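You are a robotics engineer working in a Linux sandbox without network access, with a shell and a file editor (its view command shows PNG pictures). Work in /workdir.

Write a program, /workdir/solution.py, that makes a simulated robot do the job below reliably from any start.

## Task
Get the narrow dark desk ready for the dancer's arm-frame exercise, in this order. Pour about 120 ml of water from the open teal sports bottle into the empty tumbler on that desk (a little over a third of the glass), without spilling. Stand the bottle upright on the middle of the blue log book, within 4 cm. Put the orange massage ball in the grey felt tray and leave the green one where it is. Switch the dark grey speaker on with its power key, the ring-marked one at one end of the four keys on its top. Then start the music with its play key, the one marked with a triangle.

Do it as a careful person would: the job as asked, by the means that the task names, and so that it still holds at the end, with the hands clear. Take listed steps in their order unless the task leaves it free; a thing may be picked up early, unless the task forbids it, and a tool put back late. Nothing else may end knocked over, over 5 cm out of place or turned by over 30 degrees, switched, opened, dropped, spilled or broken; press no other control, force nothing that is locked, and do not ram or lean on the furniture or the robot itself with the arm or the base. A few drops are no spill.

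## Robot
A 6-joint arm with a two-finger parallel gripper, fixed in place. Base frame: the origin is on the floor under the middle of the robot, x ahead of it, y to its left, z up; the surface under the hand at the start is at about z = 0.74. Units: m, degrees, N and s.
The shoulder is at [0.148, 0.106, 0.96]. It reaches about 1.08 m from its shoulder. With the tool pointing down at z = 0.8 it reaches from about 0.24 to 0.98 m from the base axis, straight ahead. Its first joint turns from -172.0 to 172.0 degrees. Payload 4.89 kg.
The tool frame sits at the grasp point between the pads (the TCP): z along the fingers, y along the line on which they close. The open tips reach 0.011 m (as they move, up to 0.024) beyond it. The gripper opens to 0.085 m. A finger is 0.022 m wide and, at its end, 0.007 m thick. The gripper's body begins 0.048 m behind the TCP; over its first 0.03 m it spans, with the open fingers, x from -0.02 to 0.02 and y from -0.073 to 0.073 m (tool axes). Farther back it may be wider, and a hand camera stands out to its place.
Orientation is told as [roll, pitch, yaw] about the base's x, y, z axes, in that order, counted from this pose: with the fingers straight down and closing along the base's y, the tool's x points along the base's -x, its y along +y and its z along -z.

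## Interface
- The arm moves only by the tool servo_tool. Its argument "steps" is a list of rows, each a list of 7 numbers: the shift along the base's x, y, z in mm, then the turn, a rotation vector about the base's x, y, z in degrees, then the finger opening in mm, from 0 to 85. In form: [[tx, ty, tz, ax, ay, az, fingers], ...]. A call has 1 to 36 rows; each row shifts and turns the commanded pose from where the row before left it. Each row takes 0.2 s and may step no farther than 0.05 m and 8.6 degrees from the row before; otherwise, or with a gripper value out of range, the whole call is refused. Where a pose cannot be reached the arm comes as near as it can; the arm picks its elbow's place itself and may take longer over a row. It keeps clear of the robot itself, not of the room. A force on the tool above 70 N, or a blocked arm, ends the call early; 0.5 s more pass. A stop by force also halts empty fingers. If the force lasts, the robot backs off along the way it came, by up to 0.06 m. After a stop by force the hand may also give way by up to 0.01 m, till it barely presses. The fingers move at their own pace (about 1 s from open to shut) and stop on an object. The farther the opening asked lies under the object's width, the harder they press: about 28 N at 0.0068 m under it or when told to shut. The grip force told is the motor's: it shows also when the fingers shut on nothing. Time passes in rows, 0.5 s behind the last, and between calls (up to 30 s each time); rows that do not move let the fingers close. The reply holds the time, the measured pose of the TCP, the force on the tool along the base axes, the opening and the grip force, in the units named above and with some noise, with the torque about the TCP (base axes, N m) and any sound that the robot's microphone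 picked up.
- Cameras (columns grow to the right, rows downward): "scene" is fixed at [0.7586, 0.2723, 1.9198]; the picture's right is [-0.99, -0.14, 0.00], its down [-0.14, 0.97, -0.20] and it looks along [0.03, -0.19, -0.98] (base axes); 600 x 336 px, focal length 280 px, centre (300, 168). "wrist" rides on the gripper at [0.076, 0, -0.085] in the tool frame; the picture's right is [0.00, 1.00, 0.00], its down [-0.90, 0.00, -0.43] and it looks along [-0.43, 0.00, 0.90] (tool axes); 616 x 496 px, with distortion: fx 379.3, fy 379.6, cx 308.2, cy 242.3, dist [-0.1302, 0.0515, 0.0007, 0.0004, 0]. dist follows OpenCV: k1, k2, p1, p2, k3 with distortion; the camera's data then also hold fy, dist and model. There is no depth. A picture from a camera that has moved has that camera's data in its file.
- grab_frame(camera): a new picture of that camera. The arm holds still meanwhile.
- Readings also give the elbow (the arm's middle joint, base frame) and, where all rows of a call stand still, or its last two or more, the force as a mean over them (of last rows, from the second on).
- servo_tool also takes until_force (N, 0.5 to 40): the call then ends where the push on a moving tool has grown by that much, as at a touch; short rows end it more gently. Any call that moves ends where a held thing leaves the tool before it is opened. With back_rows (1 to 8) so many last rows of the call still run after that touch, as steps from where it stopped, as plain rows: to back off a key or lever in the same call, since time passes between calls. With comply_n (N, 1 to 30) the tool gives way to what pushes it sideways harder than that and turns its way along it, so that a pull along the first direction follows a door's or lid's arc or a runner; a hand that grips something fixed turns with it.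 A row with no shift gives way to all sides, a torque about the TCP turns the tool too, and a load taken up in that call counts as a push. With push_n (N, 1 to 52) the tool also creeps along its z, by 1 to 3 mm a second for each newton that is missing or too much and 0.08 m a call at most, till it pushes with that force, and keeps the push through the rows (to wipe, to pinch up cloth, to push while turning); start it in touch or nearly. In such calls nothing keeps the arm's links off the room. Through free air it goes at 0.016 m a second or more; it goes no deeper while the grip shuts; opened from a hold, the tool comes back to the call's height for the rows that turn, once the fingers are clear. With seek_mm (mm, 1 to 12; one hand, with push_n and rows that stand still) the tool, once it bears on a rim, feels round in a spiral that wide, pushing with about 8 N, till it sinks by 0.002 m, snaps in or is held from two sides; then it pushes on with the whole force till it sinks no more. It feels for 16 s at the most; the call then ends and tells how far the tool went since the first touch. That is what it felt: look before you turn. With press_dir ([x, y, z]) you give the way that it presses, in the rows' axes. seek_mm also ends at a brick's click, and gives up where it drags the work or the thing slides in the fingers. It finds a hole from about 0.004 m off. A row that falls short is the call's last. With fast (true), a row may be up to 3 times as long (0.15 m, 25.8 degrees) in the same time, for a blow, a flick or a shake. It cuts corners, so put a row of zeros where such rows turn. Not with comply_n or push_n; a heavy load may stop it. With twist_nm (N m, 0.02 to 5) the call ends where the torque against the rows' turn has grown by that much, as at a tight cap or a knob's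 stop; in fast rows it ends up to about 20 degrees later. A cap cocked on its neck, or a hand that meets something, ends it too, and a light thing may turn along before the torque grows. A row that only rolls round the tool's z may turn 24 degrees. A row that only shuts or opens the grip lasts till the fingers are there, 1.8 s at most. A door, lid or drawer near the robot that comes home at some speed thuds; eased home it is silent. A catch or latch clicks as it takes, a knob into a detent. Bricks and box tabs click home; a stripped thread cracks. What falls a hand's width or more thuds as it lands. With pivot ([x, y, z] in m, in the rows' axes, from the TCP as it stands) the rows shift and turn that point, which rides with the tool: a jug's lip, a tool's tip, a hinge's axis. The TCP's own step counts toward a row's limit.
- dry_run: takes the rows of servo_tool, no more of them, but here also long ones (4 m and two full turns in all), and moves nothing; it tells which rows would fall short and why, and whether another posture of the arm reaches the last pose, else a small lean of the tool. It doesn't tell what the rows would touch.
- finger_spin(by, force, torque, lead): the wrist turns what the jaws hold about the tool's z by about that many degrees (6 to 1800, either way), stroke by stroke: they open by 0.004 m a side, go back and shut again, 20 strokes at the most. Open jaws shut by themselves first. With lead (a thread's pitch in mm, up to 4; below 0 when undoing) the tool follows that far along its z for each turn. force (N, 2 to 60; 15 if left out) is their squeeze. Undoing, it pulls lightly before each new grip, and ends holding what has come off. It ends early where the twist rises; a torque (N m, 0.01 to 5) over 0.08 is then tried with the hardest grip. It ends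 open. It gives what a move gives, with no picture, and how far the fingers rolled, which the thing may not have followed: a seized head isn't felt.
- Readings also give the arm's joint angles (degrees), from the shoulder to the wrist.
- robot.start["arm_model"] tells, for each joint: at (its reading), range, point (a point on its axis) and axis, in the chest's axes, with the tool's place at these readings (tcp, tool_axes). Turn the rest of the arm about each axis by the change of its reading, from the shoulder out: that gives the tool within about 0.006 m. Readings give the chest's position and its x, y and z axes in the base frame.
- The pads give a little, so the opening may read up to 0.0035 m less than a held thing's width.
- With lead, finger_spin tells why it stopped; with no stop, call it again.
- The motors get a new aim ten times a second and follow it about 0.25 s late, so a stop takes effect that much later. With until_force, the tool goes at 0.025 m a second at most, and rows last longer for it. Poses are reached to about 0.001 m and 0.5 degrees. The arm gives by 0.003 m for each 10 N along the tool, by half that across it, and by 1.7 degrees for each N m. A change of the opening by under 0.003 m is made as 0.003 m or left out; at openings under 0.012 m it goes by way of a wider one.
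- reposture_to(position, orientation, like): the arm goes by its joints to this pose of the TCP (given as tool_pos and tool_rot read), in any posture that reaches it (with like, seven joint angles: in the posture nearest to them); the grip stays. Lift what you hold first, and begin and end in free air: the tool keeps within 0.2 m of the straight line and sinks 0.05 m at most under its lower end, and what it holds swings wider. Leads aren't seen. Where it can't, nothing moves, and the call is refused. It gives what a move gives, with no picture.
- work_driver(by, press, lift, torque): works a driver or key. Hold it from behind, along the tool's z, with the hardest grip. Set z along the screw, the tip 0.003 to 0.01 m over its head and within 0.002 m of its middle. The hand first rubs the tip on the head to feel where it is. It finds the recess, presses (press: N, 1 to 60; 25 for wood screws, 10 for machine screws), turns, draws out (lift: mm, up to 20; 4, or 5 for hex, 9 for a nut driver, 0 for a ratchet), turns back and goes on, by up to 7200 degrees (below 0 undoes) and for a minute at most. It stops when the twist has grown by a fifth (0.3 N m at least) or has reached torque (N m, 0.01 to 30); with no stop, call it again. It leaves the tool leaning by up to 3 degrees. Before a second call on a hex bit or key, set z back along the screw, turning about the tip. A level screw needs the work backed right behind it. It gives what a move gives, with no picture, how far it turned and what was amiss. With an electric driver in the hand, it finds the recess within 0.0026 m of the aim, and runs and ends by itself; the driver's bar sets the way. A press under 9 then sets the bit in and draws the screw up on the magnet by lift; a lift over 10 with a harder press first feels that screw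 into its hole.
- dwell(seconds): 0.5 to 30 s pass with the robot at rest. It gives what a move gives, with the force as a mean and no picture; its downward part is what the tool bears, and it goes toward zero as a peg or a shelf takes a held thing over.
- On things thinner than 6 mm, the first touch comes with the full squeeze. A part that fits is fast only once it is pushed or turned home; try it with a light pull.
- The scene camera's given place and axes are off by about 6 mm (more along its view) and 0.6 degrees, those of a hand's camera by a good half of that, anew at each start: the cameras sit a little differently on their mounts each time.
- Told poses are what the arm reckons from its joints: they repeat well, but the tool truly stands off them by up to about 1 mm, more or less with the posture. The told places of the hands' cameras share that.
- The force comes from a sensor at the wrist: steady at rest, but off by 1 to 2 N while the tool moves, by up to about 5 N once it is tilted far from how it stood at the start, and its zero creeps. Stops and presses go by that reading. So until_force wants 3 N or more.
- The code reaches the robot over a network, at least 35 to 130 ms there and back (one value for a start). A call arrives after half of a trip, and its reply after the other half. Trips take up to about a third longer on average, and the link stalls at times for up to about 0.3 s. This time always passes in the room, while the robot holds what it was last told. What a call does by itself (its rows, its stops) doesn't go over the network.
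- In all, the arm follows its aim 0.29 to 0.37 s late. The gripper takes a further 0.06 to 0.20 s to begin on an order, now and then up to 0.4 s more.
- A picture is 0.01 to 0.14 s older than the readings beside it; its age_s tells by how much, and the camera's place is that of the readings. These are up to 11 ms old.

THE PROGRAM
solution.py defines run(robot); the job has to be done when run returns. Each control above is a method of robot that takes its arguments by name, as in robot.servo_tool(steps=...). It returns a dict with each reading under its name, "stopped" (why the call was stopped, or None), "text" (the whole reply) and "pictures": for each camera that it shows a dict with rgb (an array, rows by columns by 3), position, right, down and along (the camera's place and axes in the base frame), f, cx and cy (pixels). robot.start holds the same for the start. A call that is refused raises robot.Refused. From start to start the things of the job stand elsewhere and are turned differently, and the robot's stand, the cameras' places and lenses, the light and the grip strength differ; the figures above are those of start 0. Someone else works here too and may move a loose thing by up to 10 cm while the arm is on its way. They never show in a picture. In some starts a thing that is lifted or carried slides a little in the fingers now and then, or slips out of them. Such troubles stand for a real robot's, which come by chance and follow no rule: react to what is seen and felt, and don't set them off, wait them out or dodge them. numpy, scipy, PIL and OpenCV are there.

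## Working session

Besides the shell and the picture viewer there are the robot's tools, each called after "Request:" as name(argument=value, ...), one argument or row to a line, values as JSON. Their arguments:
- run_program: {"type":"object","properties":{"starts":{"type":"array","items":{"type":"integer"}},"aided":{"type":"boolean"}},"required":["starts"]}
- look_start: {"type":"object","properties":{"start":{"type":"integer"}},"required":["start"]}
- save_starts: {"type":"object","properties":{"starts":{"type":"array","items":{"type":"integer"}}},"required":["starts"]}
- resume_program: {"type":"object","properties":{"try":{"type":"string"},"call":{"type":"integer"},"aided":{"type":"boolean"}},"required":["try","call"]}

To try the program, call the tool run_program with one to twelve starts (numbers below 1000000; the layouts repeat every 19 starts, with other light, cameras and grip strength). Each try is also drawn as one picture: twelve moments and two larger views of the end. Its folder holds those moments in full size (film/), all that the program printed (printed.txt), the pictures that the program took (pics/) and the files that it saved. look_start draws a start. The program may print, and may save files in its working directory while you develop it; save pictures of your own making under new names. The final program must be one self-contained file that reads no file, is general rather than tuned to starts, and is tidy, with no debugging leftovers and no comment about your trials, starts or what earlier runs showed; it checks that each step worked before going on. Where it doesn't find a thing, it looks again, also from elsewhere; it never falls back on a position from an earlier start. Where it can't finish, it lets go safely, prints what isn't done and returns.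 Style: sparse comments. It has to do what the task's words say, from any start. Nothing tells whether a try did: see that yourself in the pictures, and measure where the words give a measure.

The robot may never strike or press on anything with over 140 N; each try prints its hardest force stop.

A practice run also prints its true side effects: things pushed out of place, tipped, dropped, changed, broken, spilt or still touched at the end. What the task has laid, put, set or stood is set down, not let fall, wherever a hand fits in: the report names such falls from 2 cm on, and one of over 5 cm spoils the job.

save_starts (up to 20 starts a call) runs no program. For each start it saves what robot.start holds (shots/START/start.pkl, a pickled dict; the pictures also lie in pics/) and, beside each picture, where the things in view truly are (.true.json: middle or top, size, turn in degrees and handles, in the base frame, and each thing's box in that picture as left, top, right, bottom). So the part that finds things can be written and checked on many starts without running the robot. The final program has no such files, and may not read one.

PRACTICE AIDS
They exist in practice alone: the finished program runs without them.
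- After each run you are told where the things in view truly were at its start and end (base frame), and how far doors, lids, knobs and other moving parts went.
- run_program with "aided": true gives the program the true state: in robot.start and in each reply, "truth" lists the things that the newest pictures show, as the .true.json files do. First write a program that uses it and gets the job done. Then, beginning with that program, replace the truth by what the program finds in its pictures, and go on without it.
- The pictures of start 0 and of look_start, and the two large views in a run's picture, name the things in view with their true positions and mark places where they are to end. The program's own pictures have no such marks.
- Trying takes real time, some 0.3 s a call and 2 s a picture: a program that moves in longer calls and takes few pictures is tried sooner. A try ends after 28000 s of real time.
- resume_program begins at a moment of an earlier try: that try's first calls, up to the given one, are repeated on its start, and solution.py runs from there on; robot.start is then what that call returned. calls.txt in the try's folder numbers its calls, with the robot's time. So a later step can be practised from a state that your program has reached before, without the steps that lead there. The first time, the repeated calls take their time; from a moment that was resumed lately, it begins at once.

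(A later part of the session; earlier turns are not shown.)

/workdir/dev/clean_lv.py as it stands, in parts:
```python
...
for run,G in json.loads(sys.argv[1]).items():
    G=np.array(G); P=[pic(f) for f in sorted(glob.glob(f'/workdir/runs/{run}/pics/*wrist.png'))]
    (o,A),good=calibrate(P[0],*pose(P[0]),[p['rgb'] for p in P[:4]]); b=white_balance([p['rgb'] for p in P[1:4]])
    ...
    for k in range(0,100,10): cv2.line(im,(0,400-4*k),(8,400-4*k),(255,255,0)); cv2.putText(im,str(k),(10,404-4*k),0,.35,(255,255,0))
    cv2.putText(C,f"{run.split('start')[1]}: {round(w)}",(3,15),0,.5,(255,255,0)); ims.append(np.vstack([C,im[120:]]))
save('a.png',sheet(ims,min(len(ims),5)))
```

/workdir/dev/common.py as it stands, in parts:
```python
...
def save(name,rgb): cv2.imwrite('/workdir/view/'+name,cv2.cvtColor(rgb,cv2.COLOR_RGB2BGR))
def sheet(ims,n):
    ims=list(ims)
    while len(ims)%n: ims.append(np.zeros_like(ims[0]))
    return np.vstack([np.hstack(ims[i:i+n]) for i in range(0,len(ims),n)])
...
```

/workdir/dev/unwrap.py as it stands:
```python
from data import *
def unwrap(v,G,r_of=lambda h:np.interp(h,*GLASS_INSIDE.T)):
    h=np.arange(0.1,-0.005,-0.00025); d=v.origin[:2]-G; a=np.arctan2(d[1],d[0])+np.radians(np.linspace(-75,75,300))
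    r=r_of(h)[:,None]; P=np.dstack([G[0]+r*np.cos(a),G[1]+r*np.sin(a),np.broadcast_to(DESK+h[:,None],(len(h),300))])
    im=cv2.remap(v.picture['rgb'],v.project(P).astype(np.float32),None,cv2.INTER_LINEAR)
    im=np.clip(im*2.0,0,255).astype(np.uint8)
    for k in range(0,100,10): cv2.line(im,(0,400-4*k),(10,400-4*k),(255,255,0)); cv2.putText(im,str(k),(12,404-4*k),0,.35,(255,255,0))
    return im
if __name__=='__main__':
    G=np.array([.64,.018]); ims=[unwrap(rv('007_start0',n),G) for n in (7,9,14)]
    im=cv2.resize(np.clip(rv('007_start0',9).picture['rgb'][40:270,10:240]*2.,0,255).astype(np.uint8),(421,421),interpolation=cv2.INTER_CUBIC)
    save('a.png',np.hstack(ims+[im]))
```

Request:
run_program(
  starts=[3000,3001,3002,3003,3004,3005,3006,3007,3008,3009],
)

```text
start 3000: the program ran to its end; ended at 320 s after 211 calls; force stops 0; side effects: none; picture: runs/020_start3000/film.png
truly, at the start (base frame, m): sports bottle middle [0.539, 0.048, 0.844], turned -1.0 degrees; tumbler middle [0.652, 0.088, 0.786], turned 94.0 degrees; practice log book middle [0.831, 0.125, 0.746], turned 171.0 degrees; massage ball middle [0.625, -0.163, 0.771], turned -12.0 degrees; felt tray middle [0.783, -0.111, 0.755], turned 90.0 degrees; speaker power key middle [0.847, -0.306, 0.859], slid to -0.0 (shut 0.0, open 0.002); speaker play key middle [0.82, -0.341, 0.859], slid to -0.0 (shut 0.0, open 0.002); massage ball middle [0.61, -0.38, 0.771], turned 180.0 degrees; speaker volume up key middle [0.766, -0.41, 0.859], slid to -0.0 (shut 0.0, open 0.002); speaker volume down key middle [0.793, -0.376, 0.859], slid to -0.0 (shut 0.0, open 0.002); portable speaker middle [0.796, -0.351, 0.799], turned -128.0 degrees
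truly, at the end (base frame, m): sports bottle middle [0.832, 0.125, 0.856], turned -1.0 degrees; tumbler middle [0.652, 0.088, 0.786], turned 94.0 degrees; practice log book middle [0.831, 0.125, 0.746], turned 171.0 degrees; massage ball middle [0.781, -0.109, 0.776], turned -2.0 degrees; felt tray middle [0.783, -0.111, 0.755], turned 90.0 degrees; speaker power key middle [0.847, -0.306, 0.859], slid to -0.0 (shut 0.0, open 0.002); speaker play key middle [0.82, -0.341, 0.859], slid to -0.0 (shut 0.0, open 0.002); speaker volume down key middle [0.793, -0.376, 0.859], slid to -0.0 (shut 0.0, open 0.002); speaker volume up key middle [0.766, -0.41, 0.859], slid to -0.0 (shut 0.0, open 0.002); portable speaker middle [0.796, -0.351, 0.799], turned -128.0 degrees; massage ball middle [0.61, -0.38, 0.771], turned 180.0 degrees
truly, parts that move: speaker power key slides from 0 (shut) to 2 (open) mm: -0 at the start, -0 to 1.3 on the way, -0 at the end; speaker play key slides from 0 (shut) to 2 (open) mm: -0 at the start, -0 to 1.3 on the way, -0 at the end; speaker volume up key slides from 0 (shut) to 2 (open) mm: -0 at the start, -0 to -0 on the way, -0 at the end; speaker volume down key slides from 0 (shut) to 2 (open) mm: -0 at the start, -0 to -0 on the way, -0 at the end; desk drawer slides from 0 (shut) to 300 (open) mm: 0 at the start, 0 to 0 on the way, 0 at the end
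The tumbler holds 123 ml.
Done.

start 3001: the program ran to its end; ended at 327 s after 211 calls; force stops 0; side effects: none; picture: runs/020_start3001/film.png
truly, at the start (base frame, m): sports bottle middle [0.748, 0.217, 0.844], turned 86.0 degrees; tumbler middle [0.585, 0.203, 0.786], turned -74.0 degrees; practice log book middle [0.804, 0.394, 0.746], turned 91.0 degrees; massage ball middle [0.677, -0.298, 0.771], turned 91.0 degrees; felt tray middle [0.672, -0.017, 0.755], turned 151.0 degrees
truly, at the end (base frame, m): sports bottle middle [0.805, 0.393, 0.856], turned 56.0 degrees; tumbler middle [0.585, 0.203, 0.786], turned -74.0 degrees; practice log book middle [0.804, 0.394, 0.746], turned 91.0 degrees; massage ball middle [0.669, -0.017, 0.776], turned 121.0 degrees; felt tray middle [0.672, -0.017, 0.755], turned 151.0 degrees; speaker power key middle [0.897, -0.207, 0.859], slid to -0.0 (shut 0.0, open 0.002); speaker play key middle [0.87, -0.241, 0.859], slid to -0.0 (shut 0.0, open 0.002); speaker volume down key middle [0.843, -0.276, 0.859], slid to -0.0 (shut 0.0, open 0.002); speaker volume up key middle [0.816, -0.311, 0.859], slid to -0.0 (shut 0.0, open 0.002); portable speaker middle [0.846, -0.251, 0.799], turned -128.0 degrees; massage ball middle [0.62, -0.199, 0.771], turned 180.0 degrees
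truly, parts that move: speaker power key slides from 0 (shut) to 2 (open) mm: -0 at the start, -0 to 1.4 on the way, -0 at the end; speaker play key slides from 0 (shut) to 2 (open) mm: -0 at the start, -0 to 1.3 on the way, -0 at the end; desk drawer slides from 0 (shut) to 300 (open) mm: 0 at the start, 0 to 0 on the way, 0 at the end; speaker volume up key slides from 0 (shut) to 2 (open) mm: -0 at the start, -0 to -0 on the way, -0 at the end; speaker volume down key slides from 0 (shut) to 2 (open) mm: -0 at the start, -0 to -0 on the way, -0 at the end
The tumbler holds 127 ml.
Done.

start 3002: the program ran to its end; ended at 419 s after 254 calls; force stops 0; side effects: none; picture: runs/020_start3002/film.png
truly, at the start (base frame, m): sports bottle middle [0.806, 0.192, 0.844], turned -4.0 degrees; tumbler middle [0.64, 0.018, 0.786], turned 28.0 degrees; practice log book middle [0.813, 0.431, 0.746], turned 168.0 degrees; massage ball middle [0.672, -0.222, 0.771], turned 119.0 degrees; felt tray middle [0.869, 0.031, 0.755], turned 77.0 degrees; speaker play key middle [0.87, -0.291, 0.859], slid to -0.0 (shut 0.0, open 0.002)
truly, at the end (base frame, m): sports bottle middle [0.813, 0.431, 0.856], turned 14.0 degrees; tumbler middle [0.64, 0.018, 0.786], turned 28.0 degrees; practice log book middle [0.813, 0.431, 0.746], turned 168.0 degrees; massage ball middle [0.867, 0.032, 0.776], turned 179.0 degrees; felt tray middle [0.869, 0.031, 0.755], turned 77.0 degrees; speaker power key middle [0.897, -0.256, 0.859], slid to -0.0 (shut 0.0, open 0.002); speaker play key middle [0.87, -0.291, 0.859], slid to -0.0 (shut 0.0, open 0.002); speaker volume down key middle [0.843, -0.326, 0.859], slid to -0.0 (shut 0.0, open 0.002); speaker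 volume up key middle [0.816, -0.36, 0.859], slid to -0.0 (shut 0.0, open 0.002); portable speaker middle [0.846, -0.301, 0.799], turned -128.0 degrees; massage ball middle [0.658, -0.33, 0.771], turned 180.0 degrees
truly, parts that move: speaker play key slides from 0 (shut) to 2 (open) mm: -0 at the start, -0 to 1.3 on the way, -0 at the end; speaker power key slides from 0 (shut) to 2 (open) mm: -0 at the start, -0 to 1.2 on the way, -0 at the end; desk drawer slides from 0 (shut) to 300 (open) mm: 0 at the start, 0 to 0 on the way, 0 at the end; speaker volume up key slides from 0 (shut) to 2 (open) mm: -0 at the start, -0 to -0 on the way, -0 at the end; speaker volume down key slides from 0 (shut) to 2 (open) mm: -0 at the start, -0 to -0 on the way, -0 at the end
Trouble: the bottle has slid or swivelled in the fingers
The tumbler holds 111 ml.
Done.

start 3003: the program ran to its end; ended at 332 s after 223 calls; force stops 0; side effects: none; picture: runs/020_start3003/film.png
truly, at the start (base frame, m): sports bottle middle [0.674, 0.434, 0.844], turned -148.0 degrees; tumbler middle [0.573, 0.065, 0.786], turned 146.0 degrees; practice log book middle [0.827, 0.201, 0.746], turned -36.0 degrees; massage ball middle [0.597, -0.121, 0.771], turned 117.0 degrees; felt tray middle [0.81, -0.086, 0.755], turned -174.0 degrees; speaker power key middle [0.847, -0.306, 0.859], slid to -0.0 (shut 0.0, open 0.002); speaker play key middle [0.82, -0.341, 0.859], slid to -0.0 (shut 0.0, open 0.002); massage ball middle [0.57, -0.308, 0.771], turned 180.0 degrees
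truly, at the end (base frame, m): sports bottle middle [0.828, 0.201, 0.856], turned 176.0 degrees; tumbler middle [0.573, 0.065, 0.786], turned 146.0 degrees; practice log book middle [0.827, 0.201, 0.746], turned -36.0 degrees; massage ball middle [0.808, -0.085, 0.776], turned 118.0 degrees; felt tray middle [0.81, -0.086, 0.755], turned -174.0 degrees; speaker power key middle [0.847, -0.306, 0.859], slid to -0.0 (shut 0.0, open 0.002); speaker play key middle [0.82, -0.341, 0.859], slid to -0.0 (shut 0.0, open 0.002); speaker volume down key middle [0.793, -0.376, 0.859], slid to -0.0 (shut 0.0, open 0.002); speaker volume up key middle [0.766, -0.41, 0.859], slid to -0.0 (shut 0.0, open 0.002); portable speaker middle [0.796, -0.351, 0.799], turned -128.0 degrees; massage ball middle [0.57, -0.308, 0.771], turned 180.0 degrees
truly, parts that move: speaker power key slides from 0 (shut) to 2 (open) mm: -0 at the start, -0 to 1.2 on the way, -0 at the end; speaker play key slides from 0 (shut) to 2 (open) mm: -0 at the start, -0 to 1.2 on the way, -0 at the end; desk drawer slides from 0 (shut) to 300 (open) mm: 0 at the start, 0 to 0 on the way, 0 at the end; speaker volume down key slides from 0 (shut) to 2 (open) mm: -0 at the start, -0 to -0 on the way, -0 at the end; speaker volume up key slides from 0 (shut) to 2 (open) mm: -0 at the start, -0 to -0 on the way, -0 at the end
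The tumbler holds 121 ml.
Done.

start 3004: the program ran to its end; ended at 328 s after 205 calls; force stops 0; side effects: none; picture: runs/020_start3004/film.png
truly, at the start (base frame, m): sports bottle middle [0.454, 0.264, 0.844], turned 117.0 degrees; tumbler middle [0.449, -0.024, 0.786], turned 5.0 degrees; practice log book middle [0.726, 0.325, 0.746], turned -73.0 degrees; massage ball middle [0.521, -0.44, 0.771], turned 127.0 degrees; felt tray middle [0.725, -0.048, 0.755], turned 106.0 degrees; sports bottle cap middle [0.55, 0.33, 0.748], turned 180.0 degrees
truly, at the end (base frame, m): sports bottle middle [0.725, 0.325, 0.856], turned 146.0 degrees; tumbler middle [0.449, -0.024, 0.786], turned 5.0 degrees; practice log book middle [0.726, 0.325, 0.746], turned -73.0 degrees; massage ball middle [0.722, -0.05, 0.776], turned -163.0 degrees; felt tray middle [0.725, -0.048, 0.755], turned 106.0 degrees; speaker power key middle [0.797, -0.306, 0.859], slid to -0.0 (shut 0.0, open 0.002); speaker play key middle [0.77, -0.341, 0.859], slid to -0.0 (shut 0.0, open 0.002); speaker volume down key middle [0.743, -0.376, 0.859], slid to -0.0 (shut 0.0, open 0.002); speaker volume up key middle [0.716, -0.41, 0.859], slid to -0.0 (shut 0.0, open 0.002); portable speaker middle [0.746, -0.351, 0.799], turned -128.0 degrees; massage ball middle [0.52, -0.349, 0.771], turned 180.0 degrees
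truly, parts that move: speaker power key slides from 0 (shut) to 2 (open) mm: -0 at the start, -0 to 1.4 on the way, -0 at the end; speaker play key slides from 0 (shut) to 2 (open) mm: -0 at the start, -0 to 1.4 on the way, -0 at the end; speaker volume up key slides from 0 (shut) to 2 (open) mm: -0 at the start, -0 to -0 on the way, -0 at the end; desk drawer slides from 0 (shut) to 300 (open) mm: 0 at the start, 0 to 0 on the way, 0 at the end; speaker volume down key slides from 0 (shut) to 2 (open) mm: -0 at the start, -0 to -0 on the way, -0 at the end
The tumbler holds 118 ml.
Done.

start 3005: the program ran to its end; ended at 349 s after 217 calls; force stops 0; side effects: none; picture: runs/020_start3005/film.png
truly, at the start (base frame, m): sports bottle middle [0.518, 0.149, 0.844], turned 161.0 degrees; tumbler middle [0.67, -0.055, 0.786], turned -13.0 degrees; practice log book middle [0.845, 0.334, 0.746], turned 90.0 degrees; massage ball middle [0.529, -0.148, 0.771], turned 121.0 degrees; felt tray middle [0.836, -0.06, 0.755], turned 132.0 degrees; sports bottle cap middle [0.6, 0.33, 0.748], turned 180.0 degrees
truly, at the end (base frame, m): sports bottle middle [0.844, 0.333, 0.856], turned -154.0 degrees; tumbler middle [0.67, -0.055, 0.786], turned -13.0 degrees; practice log book middle [0.845, 0.334, 0.746], turned 90.0 degrees; massage ball middle [0.837, -0.059, 0.776], turned 141.0 degrees; felt tray middle [0.836, -0.06, 0.755], turned 132.0 degrees; speaker power key middle [0.847, -0.306, 0.859], slid to -0.0 (shut 0.0, open 0.002); speaker play key middle [0.82, -0.341, 0.859], slid to -0.0 (shut 0.0, open 0.002); speaker volume down key middle [0.793, -0.376, 0.859], slid to -0.0 (shut 0.0, open 0.002); speaker volume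 up key middle [0.766, -0.41, 0.859], slid to -0.0 (shut 0.0, open 0.002); portable speaker middle [0.796, -0.351, 0.799], turned -128.0 degrees; massage ball middle [0.57, -0.315, 0.771], turned 180.0 degrees
truly, parts that move: speaker power key slides from 0 (shut) to 2 (open) mm: -0 at the start, -0 to 1.4 on the way, -0 at the end; speaker play key slides from 0 (shut) to 2 (open) mm: -0 at the start, -0 to 1.2 on the way, -0 at the end; desk drawer slides from 0 (shut) to 300 (open) mm: 0 at the start, 0 to 0 on the way, 0 at the end; speaker volume up key slides from 0 (shut) to 2 (open) mm: -0 at the start, -0 to -0 on the way, -0 at the end; speaker volume down key slides from 0 (shut) to 2 (open) mm: -0 at the start, -0 to -0 on the way, -0 at the end
The tumbler holds 113 ml.
Done.

start 3006: the program ran to its end; ended at 401 s after 256 calls; force stops 0; side effects: none; picture: runs/020_start3006/film.png
truly, at the start (base frame, m): sports bottle middle [0.546, 0.167, 0.844], turned 86.0 degrees; tumbler middle [0.557, -0.044, 0.786], turned 160.0 degrees; practice log book middle [0.856, 0.273, 0.746], turned -87.0 degrees; massage ball middle [0.55, -0.288, 0.771], turned -10.0 degrees; felt tray middle [0.826, -0.034, 0.755], turned -118.0 degrees; sports bottle cap middle [0.6, 0.33, 0.748], turned 180.0 degrees
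truly, at the end (base frame, m): sports bottle middle [0.853, 0.273, 0.856], turned 112.0 degrees; tumbler middle [0.557, -0.044, 0.786], turned 160.0 degrees; practice log book middle [0.856, 0.273, 0.746], turned -87.0 degrees; massage ball middle [0.825, -0.035, 0.776], turned -30.0 degrees; felt tray middle [0.826, -0.034, 0.755], turned -118.0 degrees; speaker power key middle [0.847, -0.307, 0.859], slid to -0.0 (shut 0.0, open 0.002); speaker play key middle [0.82, -0.341, 0.859], slid to -0.0 (shut 0.0, open 0.002); speaker volume down key middle [0.793, -0.376, 0.859], slid to -0.0 (shut 0.0, open 0.002); speaker volume up key middle [0.766, -0.411, 0.859], slid to -0.0 (shut 0.0, open 0.002); portable speaker middle [0.796, -0.351, 0.799], turned -128.0 degrees
truly, parts that move: speaker power key slides from 0 (shut) to 2 (open) mm: -0 at the start, -0 to 1.3 on the way, -0 at the end; speaker play key slides from 0 (shut) to 2 (open) mm: -0 at the start, -0 to 1.4 on the way, -0 at the end; desk drawer slides from 0 (shut) to 300 (open) mm: 0 at the start, 0 to 0 on the way, 0 at the end; speaker volume down key slides from 0 (shut) to 2 (open) mm: -0 at the start, -0 to -0 on the way, -0 at the end; speaker volume up key slides from 0 (shut) to 2 (open) mm: -0 at the start, -0 to -0 on the way, -0 at the end
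Trouble: the bottle has slid or swivelled in the fingers
The tumbler holds 115 ml.
Done.

start 3007: the program ran to its end; ended at 416 s after 262 calls; force stops 0; side effects: none; picture: runs/020_start3007/film.png
truly, at the start (base frame, m): sports bottle middle [0.505, 0.303, 0.844], turned 122.0 degrees; tumbler middle [0.541, 0.155, 0.786], turned 175.0 degrees; practice log book middle [0.821, 0.342, 0.746], turned 166.0 degrees; massage ball middle [0.636, -0.087, 0.771], turned -14.0 degrees; felt tray middle [0.69, 0.118, 0.755], turned -107.0 degrees; sports bottle cap middle [0.6, 0.38, 0.748], turned 180.0 degrees; desk drawer middle [0.626, 0.199, 0.673], slid to 0.0 (shut 0.0, open 0.3)
truly, at the end (base frame, m): sports bottle middle [0.818, 0.343, 0.856], turned 121.0 degrees; tumbler middle [0.541, 0.155, 0.786], turned 175.0 degrees; practice log book middle [0.821, 0.342, 0.746], turned 166.0 degrees; massage ball middle [0.688, 0.12, 0.776], turned 16.0 degrees; felt tray middle [0.69, 0.118, 0.755], turned -107.0 degrees; speaker power key middle [0.847, -0.256, 0.859], slid to -0.0 (shut 0.0, open 0.002); speaker play key middle [0.82, -0.291, 0.859], slid to -0.0 (shut 0.0, open 0.002); speaker volume down key middle [0.793, -0.326, 0.859], slid to -0.0 (shut 0.0, open 0.002); speaker volume up key middle [0.766, -0.36, 0.859], slid to -0.0 (shut 0.0, open 0.002); portable speaker middle [0.796, -0.301, 0.799], turned -128.0 degrees; massage ball middle [0.528, -0.33, 0.771], turned 180.0 degrees
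truly, parts that move: desk drawer slides from 0 (shut) to 300 (open) mm: 0 at the start, 0 to 0 on the way, 0 at the end; speaker play key slides from 0 (shut) to 2 (open) mm: -0 at the start, -0 to 1.4 on the way, -0 at the end; speaker power key slides from 0 (shut) to 2 (open) mm: -0 at the start, -0 to 1.3 on the way, -0 at the end; speaker volume up key slides from 0 (shut) to 2 (open) mm: -0 at the start, -0 to -0 on the way, -0 at the end; speaker volume down key slides from 0 (shut) to 2 (open) mm: -0 at the start, -0 to -0 on the way, -0 at the end
Trouble: the bottle has slid or swivelled in the fingers
The tumbler holds 124 ml.
Done.

start 3008: the program ran to its end; ended at 334 s after 217 calls; force stops 0; side effects: none; picture: runs/020_start3008/film.png
truly, at the start (base frame, m): sports bottle middle [0.581, 0.239, 0.844], turned -60.0 degrees; tumbler middle [0.72, 0.262, 0.786], turned 106.0 degrees; practice log book middle [0.823, 0.466, 0.746], turned -141.0 degrees; massage ball middle [0.535, -0.09, 0.771], turned -79.0 degrees; felt tray middle [0.765, 0.075, 0.755], turned -156.0 degrees
truly, at the end (base frame, m): sports bottle middle [0.823, 0.463, 0.856], turned -44.0 degrees; tumbler middle [0.72, 0.262, 0.786], turned 106.0 degrees; practice log book middle [0.823, 0.466, 0.746], turned -141.0 degrees; massage ball middle [0.762, 0.076, 0.776], turned -39.0 degrees; felt tray middle [0.765, 0.075, 0.755], turned -156.0 degrees; speaker power key middle [0.847, -0.207, 0.859], slid to -0.0 (shut 0.0, open 0.002); speaker play key middle [0.82, -0.241, 0.859], slid to -0.0 (shut 0.0, open 0.002); speaker volume down key middle [0.793, -0.276, 0.859], slid to -0.0 (shut 0.0, open 0.002); speaker volume up key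 middle [0.766, -0.311, 0.859], slid to -0.0 (shut 0.0, open 0.002); portable speaker middle [0.796, -0.251, 0.799], turned -128.0 degrees; massage ball middle [0.57, -0.2, 0.771], turned 180.0 degrees
truly, parts that move: speaker play key slides from 0 (shut) to 2 (open) mm: -0 at the start, -0 to 1.2 on the way, -0 at the end; speaker power key slides from 0 (shut) to 2 (open) mm: -0 at the start, -0 to 1.2 on the way, -0 at the end; desk drawer slides from 0 (shut) to 300 (open) mm: 0 at the start, 0 to 0 on the way, 0 at the end; speaker volume down key slides from 0 (shut) to 2 (open) mm: -0 at the start, -0 to -0 on the way, -0 at the end; speaker volume up key slides from 0 (shut) to 2 (open) mm: -0 at the start, -0 to -0 on the way, -0 at the end
The tumbler holds 114 ml.
Done.

start 3009: the program ran to its end; ended at 331 s after 218 calls; force stops 0; side effects: none; picture: runs/020_start3009/film.png
truly, at the start (base frame, m): sports bottle middle [0.726, 0.384, 0.844], turned -26.0 degrees; tumbler middle [0.69, -0.034, 0.786], turned 159.0 degrees; practice log book middle [0.796, 0.201, 0.746], turned -163.0 degrees; massage ball middle [0.541, -0.024, 0.771], turned -136.0 degrees; felt tray middle [0.842, -0.008, 0.755], turned -173.0 degrees; speaker power key middle [0.847, -0.257, 0.859], slid to -0.0 (shut 0.0, open 0.002); speaker play key middle [0.82, -0.291, 0.859], slid to -0.0 (shut 0.0, open 0.002)
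truly, at the end (base frame, m): sports bottle middle [0.795, 0.199, 0.856], turned -33.0 degrees; tumbler middle [0.69, -0.034, 0.786], turned 159.0 degrees; practice log book middle [0.796, 0.201, 0.746], turned -163.0 degrees; massage ball middle [0.839, -0.008, 0.776], turned -126.0 degrees; felt tray middle [0.842, -0.008, 0.755], turned -173.0 degrees; speaker power key middle [0.847, -0.257, 0.859], slid to -0.0 (shut 0.0, open 0.002); speaker play key middle [0.82, -0.291, 0.859], slid to -0.0 (shut 0.0, open 0.002); speaker volume down key middle [0.793, -0.326, 0.859], slid to -0.0 (shut 0.0, open 0.002); speaker volume up key middle [0.766, -0.361, 0.859], slid to -0.0 (shut 0.0, open 0.002); portable speaker middle [0.796, -0.301, 0.799], turned -128.0 degrees; massage ball middle [0.626, -0.33, 0.771], turned 180.0 degrees
truly, parts that move: speaker power key slides from 0 (shut) to 2 (open) mm: -0 at the start, -0 to 1.4 on the way, -0 at the end; speaker play key slides from 0 (shut) to 2 (open) mm: -0 at the start, -0 to 1.3 on the way, -0 at the end; desk drawer slides from 0 (shut) to 300 (open) mm: 0 at the start, 0 to 0 on the way, 0 at the end; speaker volume up key slides from 0 (shut) to 2 (open) mm: -0 at the start, -0 to -0 on the way, -0 at the end; speaker volume down key slides from 0 (shut) to 2 (open) mm: -0 at the start, -0 to -0 on the way, -0 at the end
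The tumbler holds 120 ml.
Done.
```

Request:
run_program(
  starts=[3010,3011,3012,3013,3014,3015,3016,3017,3018],
)

```text
start 3010: the program ran to its end; ended at 336 s after 217 calls; force stops 0; side effects: none; picture: runs/021_start3010/film.png
truly, at the start (base frame, m): sports bottle middle [0.498, 0.285, 0.844], turned -99.0 degrees; tumbler middle [0.739, 0.198, 0.786], turned 35.0 degrees; practice log book middle [0.76, 0.407, 0.746], turned 27.0 degrees; massage ball middle [0.461, 0.107, 0.771], turned -107.0 degrees; felt tray middle [0.763, -0.017, 0.755], turned 84.0 degrees; speaker power key middle [0.797, -0.256, 0.859], slid to -0.0 (shut 0.0, open 0.002); speaker play key middle [0.77, -0.291, 0.859], slid to -0.0 (shut 0.0, open 0.002); massage ball middle [0.52, -0.209, 0.771], turned 180.0 degrees
truly, at the end (base frame, m): sports bottle middle [0.76, 0.407, 0.856], turned -75.0 degrees; tumbler middle [0.739, 0.198, 0.786], turned 35.0 degrees; practice log book middle [0.76, 0.407, 0.746], turned 27.0 degrees; massage ball middle [0.759, -0.018, 0.776], turned -116.0 degrees; felt tray middle [0.763, -0.017, 0.755], turned 84.0 degrees; speaker power key middle [0.797, -0.256, 0.859], slid to -0.0 (shut 0.0, open 0.002); speaker play key middle [0.77, -0.291, 0.859], slid to -0.0 (shut 0.0, open 0.002); speaker volume down key middle [0.743, -0.326, 0.859], slid to -0.0 (shut 0.0, open 0.002); speaker volume up key middle [0.716, -0.36, 0.859], slid to -0.0 (shut 0.0, open 0.002); portable speaker middle [0.746, -0.301, 0.799], turned -128.0 degrees; massage ball middle [0.52, -0.209, 0.771], turned 180.0 degrees
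truly, parts that move: speaker power key slides from 0 (shut) to 2 (open) mm: -0 at the start, -0 to 1.2 on the way, -0 at the end; speaker play key slides from 0 (shut) to 2 (open) mm: -0 at the start, -0 to 1.3 on the way, -0 at the end; speaker volume up key slides from 0 (shut) to 2 (open) mm: -0 at the start, -0 to -0 on the way, -0 at the end; speaker volume down key slides from 0 (shut) to 2 (open) mm: -0 at the start, -0 to -0 on the way, -0 at the end; desk drawer slides from 0 (shut) to 300 (open) mm: 0 at the start, 0 to 0 on the way, 0 at the end
The tumbler holds 119 ml.
Done.

start 3011: the program ran to its end; ended at 341 s after 217 calls; force stops 0; side effects: none; picture: runs/021_start3011/film.png
truly, at the start (base frame, m): sports bottle middle [0.688, 0.186, 0.844], turned -35.0 degrees; tumbler middle [0.611, -0.012, 0.786], turned 73.0 degrees; practice log book middle [0.884, 0.17, 0.746], turned 180.0 degrees; massage ball middle [0.548, -0.389, 0.771], turned 54.0 degrees; felt tray middle [0.855, -0.044, 0.755], turned -114.0 degrees; speaker power key middle [0.897, -0.306, 0.859], slid to -0.0 (shut 0.0, open 0.002); speaker play key middle [0.87, -0.341, 0.859], slid to -0.0 (shut 0.0, open 0.002)
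truly, at the end (base frame, m): sports bottle middle [0.88, 0.168, 0.856], turned -30.0 degrees; tumbler middle [0.611, -0.012, 0.786], turned 73.0 degrees; practice log book middle [0.884, 0.17, 0.746], turned -180.0 degrees; massage ball middle [0.852, -0.043, 0.776], turned 94.0 degrees; felt tray middle [0.855, -0.044, 0.755], turned -114.0 degrees; speaker power key middle [0.897, -0.306, 0.859], slid to -0.0 (shut 0.0, open 0.002); speaker play key middle [0.87, -0.341, 0.859], slid to -0.0 (shut 0.0, open 0.002); speaker volume down key middle [0.843, -0.376, 0.859], slid to -0.0 (shut 0.0, open 0.002); speaker volume up key middle [0.816, -0.41, 0.859], slid to -0.0 (shut 0.0, open 0.002); portable speaker middle [0.846, -0.351, 0.799], turned -128.0 degrees; massage ball middle [0.664, -0.38, 0.771], turned 180.0 degrees
truly, parts that move: speaker power key slides from 0 (shut) to 2 (open) mm: -0 at the start, -0 to 1.2 on the way, -0 at the end; speaker play key slides from 0 (shut) to 2 (open) mm: -0 at the start, -0 to 1.3 on the way, -0 at the end; desk drawer slides from 0 (shut) to 300 (open) mm: 0 at the start, 0 to 0 on the way, 0 at the end; speaker volume up key slides from 0 (shut) to 2 (open) mm: -0 at the start, -0 to -0 on the way, -0 at the end; speaker volume down key slides from 0 (shut) to 2 (open) mm: -0 at the start, -0 to -0 on the way, -0 at the end
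The tumbler holds 117 ml.
Done.

start 3012: the program ran to its end; ended at 355 s after 229 calls; force stops 0; side effects: none; picture: runs/021_start3012/film.png
truly, at the start (base frame, m): sports bottle middle [0.503, 0.157, 0.844], turned 83.0 degrees; tumbler middle [0.656, 0.105, 0.786], turned -95.0 degrees; practice log book middle [0.765, 0.495, 0.746], turned 124.0 degrees; massage ball middle [0.56, -0.12, 0.771], turned -2.0 degrees; felt tray middle [0.836, 0.045, 0.755], turned 74.0 degrees; speaker play key middle [0.82, -0.291, 0.859], slid to -0.0 (shut 0.0, open 0.002)
truly, at the end (base frame, m): sports bottle middle [0.76, 0.491, 0.856], turned 143.0 degrees; tumbler middle [0.656, 0.105, 0.786], turned -95.0 degrees; practice log book middle [0.765, 0.495, 0.746], turned 124.0 degrees; massage ball middle [0.835, 0.047, 0.776], turned 38.0 degrees; felt tray middle [0.836, 0.045, 0.755], turned 74.0 degrees; speaker power key middle [0.847, -0.257, 0.859], slid to -0.0 (shut 0.0, open 0.002); speaker play key middle [0.82, -0.291, 0.859], slid to -0.0 (shut 0.0, open 0.002); speaker volume down key middle [0.793, -0.326, 0.859], slid to -0.0 (shut 0.0, open 0.002); speaker volume up key middle [0.766, -0.361, 0.859], slid to -0.0 (shut 0.0, open 0.002); portable speaker middle [0.796, -0.301, 0.799], turned -128.0 degrees; massage ball middle [0.57, -0.237, 0.771], turned 180.0 degrees
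truly, parts that move: speaker play key slides from 0 (shut) to 2 (open) mm: -0 at the start, -0 to 1.4 on the way, -0 at the end; speaker power key slides from 0 (shut) to 2 (open) mm: -0 at the start, -0 to 1.4 on the way, -0 at the end; desk drawer slides from 0 (shut) to 300 (open) mm: 0 at the start, 0 to 0 on the way, 0 at the end; speaker volume down key slides from 0 (shut) to 2 (open) mm: -0 at the start, -0 to -0 on the way, -0 at the end; speaker volume up key slides from 0 (shut) to 2 (open) mm: -0 at the start, -0 to -0 on the way, -0 at the end
The tumbler holds 114 ml.
Done.

start 3013: the program ran to its end; ended at 337 s after 223 calls; force stops 0; side effects: none; picture: runs/021_start3013/film.png
truly, at the start (base frame, m): sports bottle middle [0.57, 0.311, 0.844], turned 99.0 degrees; tumbler middle [0.571, 0.126, 0.786], turned -111.0 degrees; practice log book middle [0.833, 0.324, 0.746], turned 94.0 degrees; massage ball middle [0.631, -0.004, 0.771], turned 89.0 degrees; felt tray middle [0.774, 0.033, 0.755], turned 90.0 degrees; speaker power key middle [0.847, -0.206, 0.859], slid to -0.0 (shut 0.0, open 0.002); speaker play key middle [0.82, -0.241, 0.859], slid to -0.0 (shut 0.0, open 0.002); massage ball middle [0.57, -0.201, 0.771], turned 180.0 degrees; portable speaker middle [0.796, -0.251, 0.799], turned -128.0 degrees
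truly, at the end (base frame, m): sports bottle middle [0.823, 0.32, 0.856], turned 97.0 degrees; tumbler middle [0.571, 0.126, 0.786], turned -111.0 degrees; practice log book middle [0.833, 0.324, 0.746], turned 94.0 degrees; massage ball middle [0.771, 0.034, 0.776], turned 89.0 degrees; felt tray middle [0.774, 0.033, 0.755], turned 90.0 degrees; speaker power key middle [0.847, -0.206, 0.859], slid to -0.0 (shut 0.0, open 0.002); speaker play key middle [0.82, -0.241, 0.859], slid to -0.0 (shut 0.0, open 0.002); speaker volume down key middle [0.793, -0.276, 0.859], slid to -0.0 (shut 0.0, open 0.002); speaker volume up key middle [0.766, -0.31, 0.859], slid to -0.0 (shut 0.0, open 0.002); portable speaker middle [0.796, -0.251, 0.799], turned -128.0 degrees; massage ball middle [0.57, -0.201, 0.771], turned 180.0 degrees
truly, parts that move: speaker power key slides from 0 (shut) to 2 (open) mm: -0 at the start, -0 to 1.4 on the way, -0 at the end; speaker play key slides from 0 (shut) to 2 (open) mm: -0 at the start, -0 to 1.3 on the way, -0 at the end; desk drawer slides from 0 (shut) to 300 (open) mm: 0 at the start, 0 to 0 on the way, 0 at the end; speaker volume down key slides from 0 (shut) to 2 (open) mm: -0 at the start, -0 to -0 on the way, -0 at the end; speaker volume up key slides from 0 (shut) to 2 (open) mm: -0 at the start, -0 to -0 on the way, -0 at the end
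The tumbler holds 125 ml.
Done.

start 3014: the program ran to its end; ended at 335 s after 212 calls; force stops 0; side effects: none; picture: runs/021_start3014/film.png
truly, at the start (base frame, m): sports bottle middle [0.541, 0.469, 0.844], turned -81.0 degrees; tumbler middle [0.625, 0.046, 0.786], turned -3.0 degrees; practice log book middle [0.68, 0.404, 0.746], turned 97.0 degrees; massage ball middle [0.555, -0.179, 0.771], turned 53.0 degrees; felt tray middle [0.788, 0.058, 0.755], turned 75.0 degrees; speaker power key middle [0.797, -0.257, 0.859], slid to -0.0 (shut 0.0, open 0.002); speaker play key middle [0.77, -0.291, 0.859], slid to -0.0 (shut 0.0, open 0.002); massage ball middle [0.52, -0.291, 0.771], turned 180.0 degrees; portable speaker middle [0.746, -0.301, 0.799], turned -128.0 degrees
truly, at the end (base frame, m): sports bottle middle [0.68, 0.404, 0.856], turned -97.0 degrees; tumbler middle [0.625, 0.046, 0.786], turned -3.0 degrees; practice log book middle [0.68, 0.404, 0.746], turned 97.0 degrees; massage ball middle [0.785, 0.058, 0.776], turned 113.0 degrees; felt tray middle [0.788, 0.058, 0.755], turned 75.0 degrees; speaker power key middle [0.797, -0.257, 0.859], slid to -0.0 (shut 0.0, open 0.002); speaker play key middle [0.77, -0.291, 0.859], slid to -0.0 (shut 0.0, open 0.002); speaker volume down key middle [0.743, -0.326, 0.859], slid to -0.0 (shut 0.0, open 0.002); speaker volume up key middle [0.716, -0.361, 0.859], slid to -0.0 (shut 0.0, open 0.002); portable speaker middle [0.746, -0.301, 0.799], turned -128.0 degrees; massage ball middle [0.52, -0.291, 0.771], turned 180.0 degrees
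truly, parts that move: speaker power key slides from 0 (shut) to 2 (open) mm: -0 at the start, -0 to 1.2 on the way, -0 at the end; speaker play key slides from 0 (shut) to 2 (open) mm: -0 at the start, -0 to 1.2 on the way, -0 at the end; speaker volume up key slides from 0 (shut) to 2 (open) mm: -0 at the start, -0 to -0 on the way, -0 at the end; speaker volume down key slides from 0 (shut) to 2 (open) mm: -0 at the start, -0 to -0 on the way, -0 at the end
The tumbler holds 117 ml.
Done.

start 3015: the program ran to its end; ended at 326 s after 211 calls; force stops 0; side effects: none; picture: runs/021_start3015/film.png
truly, at the start (base frame, m): sports bottle middle [0.803, 0.11, 0.844], turned 88.0 degrees; tumbler middle [0.605, 0.145, 0.786], turned -118.0 degrees; practice log book middle [0.859, 0.326, 0.746], turned -93.0 degrees; massage ball middle [0.671, -0.003, 0.771], turned 154.0 degrees; felt tray middle [0.869, -0.046, 0.755], turned 49.0 degrees; massage ball middle [0.62, -0.212, 0.771], turned 180.0 degrees
truly, at the end (base frame, m): sports bottle middle [0.858, 0.324, 0.856], turned 96.0 degrees; tumbler middle [0.605, 0.145, 0.786], turned -118.0 degrees; practice log book middle [0.859, 0.326, 0.746], turned -93.0 degrees; massage ball middle [0.869, -0.045, 0.776], turned 154.0 degrees; felt tray middle [0.869, -0.046, 0.755], turned 49.0 degrees; speaker power key middle [0.897, -0.257, 0.859], slid to -0.0 (shut 0.0, open 0.002); speaker play key middle [0.87, -0.291, 0.859], slid to -0.0 (shut 0.0, open 0.002); speaker volume down key middle [0.843, -0.326, 0.859], slid to -0.0 (shut 0.0, open 0.002); speaker volume up key middle [0.816, -0.361, 0.859], slid to -0.0 (shut 0.0, open 0.002); portable speaker middle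 [0.846, -0.301, 0.799], turned -128.0 degrees; massage ball middle [0.62, -0.212, 0.771], turned 180.0 degrees
truly, parts that move: speaker power key slides from 0 (shut) to 2 (open) mm: -0 at the start, -0 to 1.4 on the way, -0 at the end; speaker play key slides from 0 (shut) to 2 (open) mm: -0 at the start, -0 to 1.3 on the way, -0 at the end; desk drawer slides from 0 (shut) to 300 (open) mm: 0 at the start, 0 to 0 on the way, 0 at the end; speaker volume down key slides from 0 (shut) to 2 (open) mm: -0 at the start, -0 to -0 on the way, -0 at the end; speaker volume up key slides from 0 (shut) to 2 (open) mm: -0 at the start, -0 to -0 on the way, -0 at the end
The tumbler holds 120 ml.
Done.

start 3016: the program ran to its end; ended at 343 s after 217 calls; force stops 0; side effects: none; picture: runs/021_start3016/film.png
truly, at the start (base frame, m): sports bottle middle [0.567, 0.292, 0.844], turned 108.0 degrees; tumbler middle [0.59, 0.187, 0.786], turned -172.0 degrees; practice log book middle [0.832, 0.238, 0.746], turned 80.0 degrees; massage ball middle [0.578, 0.079, 0.771], turned 14.0 degrees; felt tray middle [0.815, 0.003, 0.755], turned -19.0 degrees; speaker power key middle [0.897, -0.257, 0.859], slid to -0.0 (shut 0.0, open 0.002); speaker play key middle [0.87, -0.291, 0.859], slid to -0.0 (shut 0.0, open 0.002); massage ball middle [0.62, -0.248, 0.771], turned 180.0 degrees; speaker volume up key middle [0.816, -0.361, 0.859], slid to -0.0 (shut 0.0, open 0.002); speaker volume down key middle [0.843, -0.326, 0.859], slid to -0.0 (shut 0.0, open 0.002); portable speaker middle [0.846, -0.301, 0.799], turned -128.0 degrees
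truly, at the end (base frame, m): sports bottle middle [0.829, 0.237, 0.856], turned 166.0 degrees; tumbler middle [0.59, 0.187, 0.786], turned -172.0 degrees; practice log book middle [0.832, 0.238, 0.746], turned 80.0 degrees; massage ball middle [0.811, 0.004, 0.776], turned -46.0 degrees; felt tray middle [0.815, 0.003, 0.755], turned -19.0 degrees; speaker power key middle [0.897, -0.257, 0.859], slid to -0.0 (shut 0.0, open 0.002); speaker play key middle [0.87, -0.291, 0.859], slid to -0.0 (shut 0.0, open 0.002); speaker volume down key middle [0.843, -0.326, 0.859], slid to -0.0 (shut 0.0, open 0.002); speaker volume up key middle [0.816, -0.361, 0.859], slid to -0.0 (shut 0.0, open 0.002); portable speaker middle [0.846, -0.301, 0.799], turned -128.0 degrees; massage ball middle [0.62, -0.248, 0.771], turned 180.0 degrees
truly, parts that move: speaker power key slides from 0 (shut) to 2 (open) mm: -0 at the start, -0 to 1.3 on the way, -0 at the end; speaker play key slides from 0 (shut) to 2 (open) mm: -0 at the start, -0 to 1.3 on the way, -0 at the end; speaker volume up key slides from 0 (shut) to 2 (open) mm: -0 at the start, -0 to -0 on the way, -0 at the end; speaker volume down key slides from 0 (shut) to 2 (open) mm: -0 at the start, -0 to -0 on the way, -0 at the end; desk drawer slides from 0 (shut) to 300 (open) mm: 0 at the start, 0 to 0 on the way, 0 at the end
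The tumbler holds 121 ml.
Done.

start 3017: the program ran to its end; ended at 365 s after 229 calls; force stops 0; side effects: none; picture: runs/021_start3017/film.png
truly, at the start (base frame, m): sports bottle middle [0.535, 0.48, 0.844], turned 180.0 degrees; tumbler middle [0.534, 0.075, 0.786], turned -120.0 degrees; practice log book middle [0.755, 0.274, 0.746], turned -163.0 degrees; massage ball middle [0.651, -0.123, 0.771], turned -88.0 degrees; felt tray middle [0.788, 0.05, 0.755], turned -116.0 degrees; sports bottle cap middle [0.55, 0.38, 0.748], turned 180.0 degrees
truly, at the end (base frame, m): sports bottle middle [0.751, 0.272, 0.856], turned 158.0 degrees; tumbler middle [0.534, 0.075, 0.786], turned -120.0 degrees; practice log book middle [0.755, 0.274, 0.746], turned -163.0 degrees; massage ball middle [0.786, 0.05, 0.776], turned -78.0 degrees; felt tray middle [0.788, 0.05, 0.755], turned -116.0 degrees; speaker power key middle [0.797, -0.257, 0.859], slid to -0.0 (shut 0.0, open 0.002); speaker play key middle [0.77, -0.291, 0.859], slid to -0.0 (shut 0.0, open 0.002); speaker volume down key middle [0.743, -0.326, 0.859], slid to -0.0 (shut 0.0, open 0.002); speaker volume up key middle [0.716, -0.361, 0.859], slid to -0.0 (shut 0.0, open 0.002); portable speaker middle [0.746, -0.301, 0.799], turned -128.0 degrees; massage ball middle [0.52, -0.236, 0.771], turned 180.0 degrees
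truly, parts that move: speaker power key slides from 0 (shut) to 2 (open) mm: -0 at the start, -0 to 1.2 on the way, -0 at the end; speaker play key slides from 0 (shut) to 2 (open) mm: -0 at the start, -0 to 1.3 on the way, -0 at the end; speaker volume up key slides from 0 (shut) to 2 (open) mm: -0 at the start, -0 to -0 on the way, -0 at the end; speaker volume down key slides from 0 (shut) to 2 (open) mm: -0 at the start, -0 to -0 on the way, -0 at the end; desk drawer slides from 0 (shut) to 300 (open) mm: 0 at the start, 0 to 0 on the way, 0 at the end
The tumbler holds 116 ml.
Done.

start 3018: the program ran to its end; ended at 337 s after 206 calls; force stops 0; side effects: none; picture: runs/021_start3018/film.png
truly, at the start (base frame, m): sports bottle middle [0.682, 0.512, 0.844], turned -98.0 degrees; tumbler middle [0.592, 0.094, 0.786], turned -18.0 degrees; practice log book middle [0.852, 0.341, 0.746], turned 104.0 degrees; massage ball middle [0.608, -0.143, 0.771], turned -128.0 degrees; felt tray middle [0.824, 0.093, 0.755], turned -68.0 degrees; speaker power key middle [0.897, -0.256, 0.859], slid to -0.0 (shut 0.0, open 0.002); speaker play key middle [0.87, -0.291, 0.859], slid to -0.0 (shut 0.0, open 0.002); massage ball middle [0.62, -0.237, 0.771], turned 180.0 degrees
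truly, at the end (base frame, m): sports bottle middle [0.852, 0.342, 0.856], turned -113.0 degrees; tumbler middle [0.592, 0.094, 0.786], turned -18.0 degrees; practice log book middle [0.852, 0.341, 0.746], turned 104.0 degrees; massage ball middle [0.821, 0.093, 0.776], turned -58.0 degrees; felt tray middle [0.824, 0.093, 0.755], turned -68.0 degrees; speaker power key middle [0.897, -0.256, 0.859], slid to -0.0 (shut 0.0, open 0.002); speaker play key middle [0.87, -0.291, 0.859], slid to -0.0 (shut 0.0, open 0.002); speaker volume down key middle [0.843, -0.326, 0.859], slid to -0.0 (shut 0.0, open 0.002); speaker volume up key middle [0.816, -0.36, 0.859], slid to -0.0 (shut 0.0, open 0.002); portable speaker middle [0.846, -0.301, 0.799], turned -128.0 degrees; massage ball middle [0.62, -0.237, 0.771], turned 180.0 degrees
truly, parts that move: speaker power key slides from 0 (shut) to 2 (open) mm: -0 at the start, -0 to 1.3 on the way, -0 at the end; speaker play key slides from 0 (shut) to 2 (open) mm: -0 at the start, -0 to 1.4 on the way, -0 at the end; desk drawer slides from 0 (shut) to 300 (open) mm: 0 at the start, 0 to 0 on the way, 0 at the end; speaker volume down key slides from 0 (shut) to 2 (open) mm: -0 at the start, -0 to -0 on the way, -0 at the end; speaker volume up key slides from 0 (shut) to 2 (open) mm: -0 at the start, -0 to -0 on the way, -0 at the end
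The tumbler holds 128 ml.
Done.
```

```bash
cd /workdir/dev; sed -i 's/ims.append(np.vstack(\[C,im\[120:\]\]))/ims.append(np.vstack([C,im[160:]]))/; s/min(len(ims),5)/min(len(ims),7)/' clean_lv.py; python3 clean_lv.py '{"020_start3000":[0.652,0.088],"020_start3001":[0.585,0.203],"020_start3002":[0.64,0.018],"020_start3003":[0.573,0.065],"020_start3004":[0.449,-0.024],"020_start3005":[0.67,-0.055],"020_start3006":[0.557,-0.044],"020_start3007":[0.541,0.155],"020_start3008":[0.72,0.262],"020_start3009":[0.69,-0.034],"021_start3010":[0.739,0.198],"021_start3011":[0.611,-0.012],"021_start3012":[0.656,0.105],"021_start3013":[0.571,0.126],"021_start3014":[0.625,0.046],"021_start3015":[0.605,0.145],"021_start3016":[0.59,0.187],"021_start3017":[0.534,0.075],"021_start3018":[0.592,0.094]}' | awk '{printf "%s:%s ", substr($1,10), $4}'
python3 - <<'E'
from common import *
from PIL import Image
import glob
ims=[]
for d in sorted(glob.glob('/workdir/runs/02[01]_start*')):
    im=np.array(Image.open(sorted(glob.glob(d+'/pics/*wrist.png'))[-1]).convert('RGB'))[:380]
    im=cv2.resize(im,None,fx=.5,fy=.5,interpolation=cv2.INTER_AREA); cv2.putText(im,d[-4:],(3,15),0,.5,(255,255,0)); ims.append(im)
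save('b.png',sheet(ims,5))
E
cmp ../solution.py final_candidate2.py && cmp ../solution.py ../runs/021_start3018/solution.py && echo same
```

```text
3000:124 3001:128 3002:111 3003:122 3004:118 3005:113 3006:115 3007:124 3008:115 3009:120 3010:120 3011:117 3012:114 3013:126 3014:116 3015:120 3016:121 3017:116 3018:129 same
```

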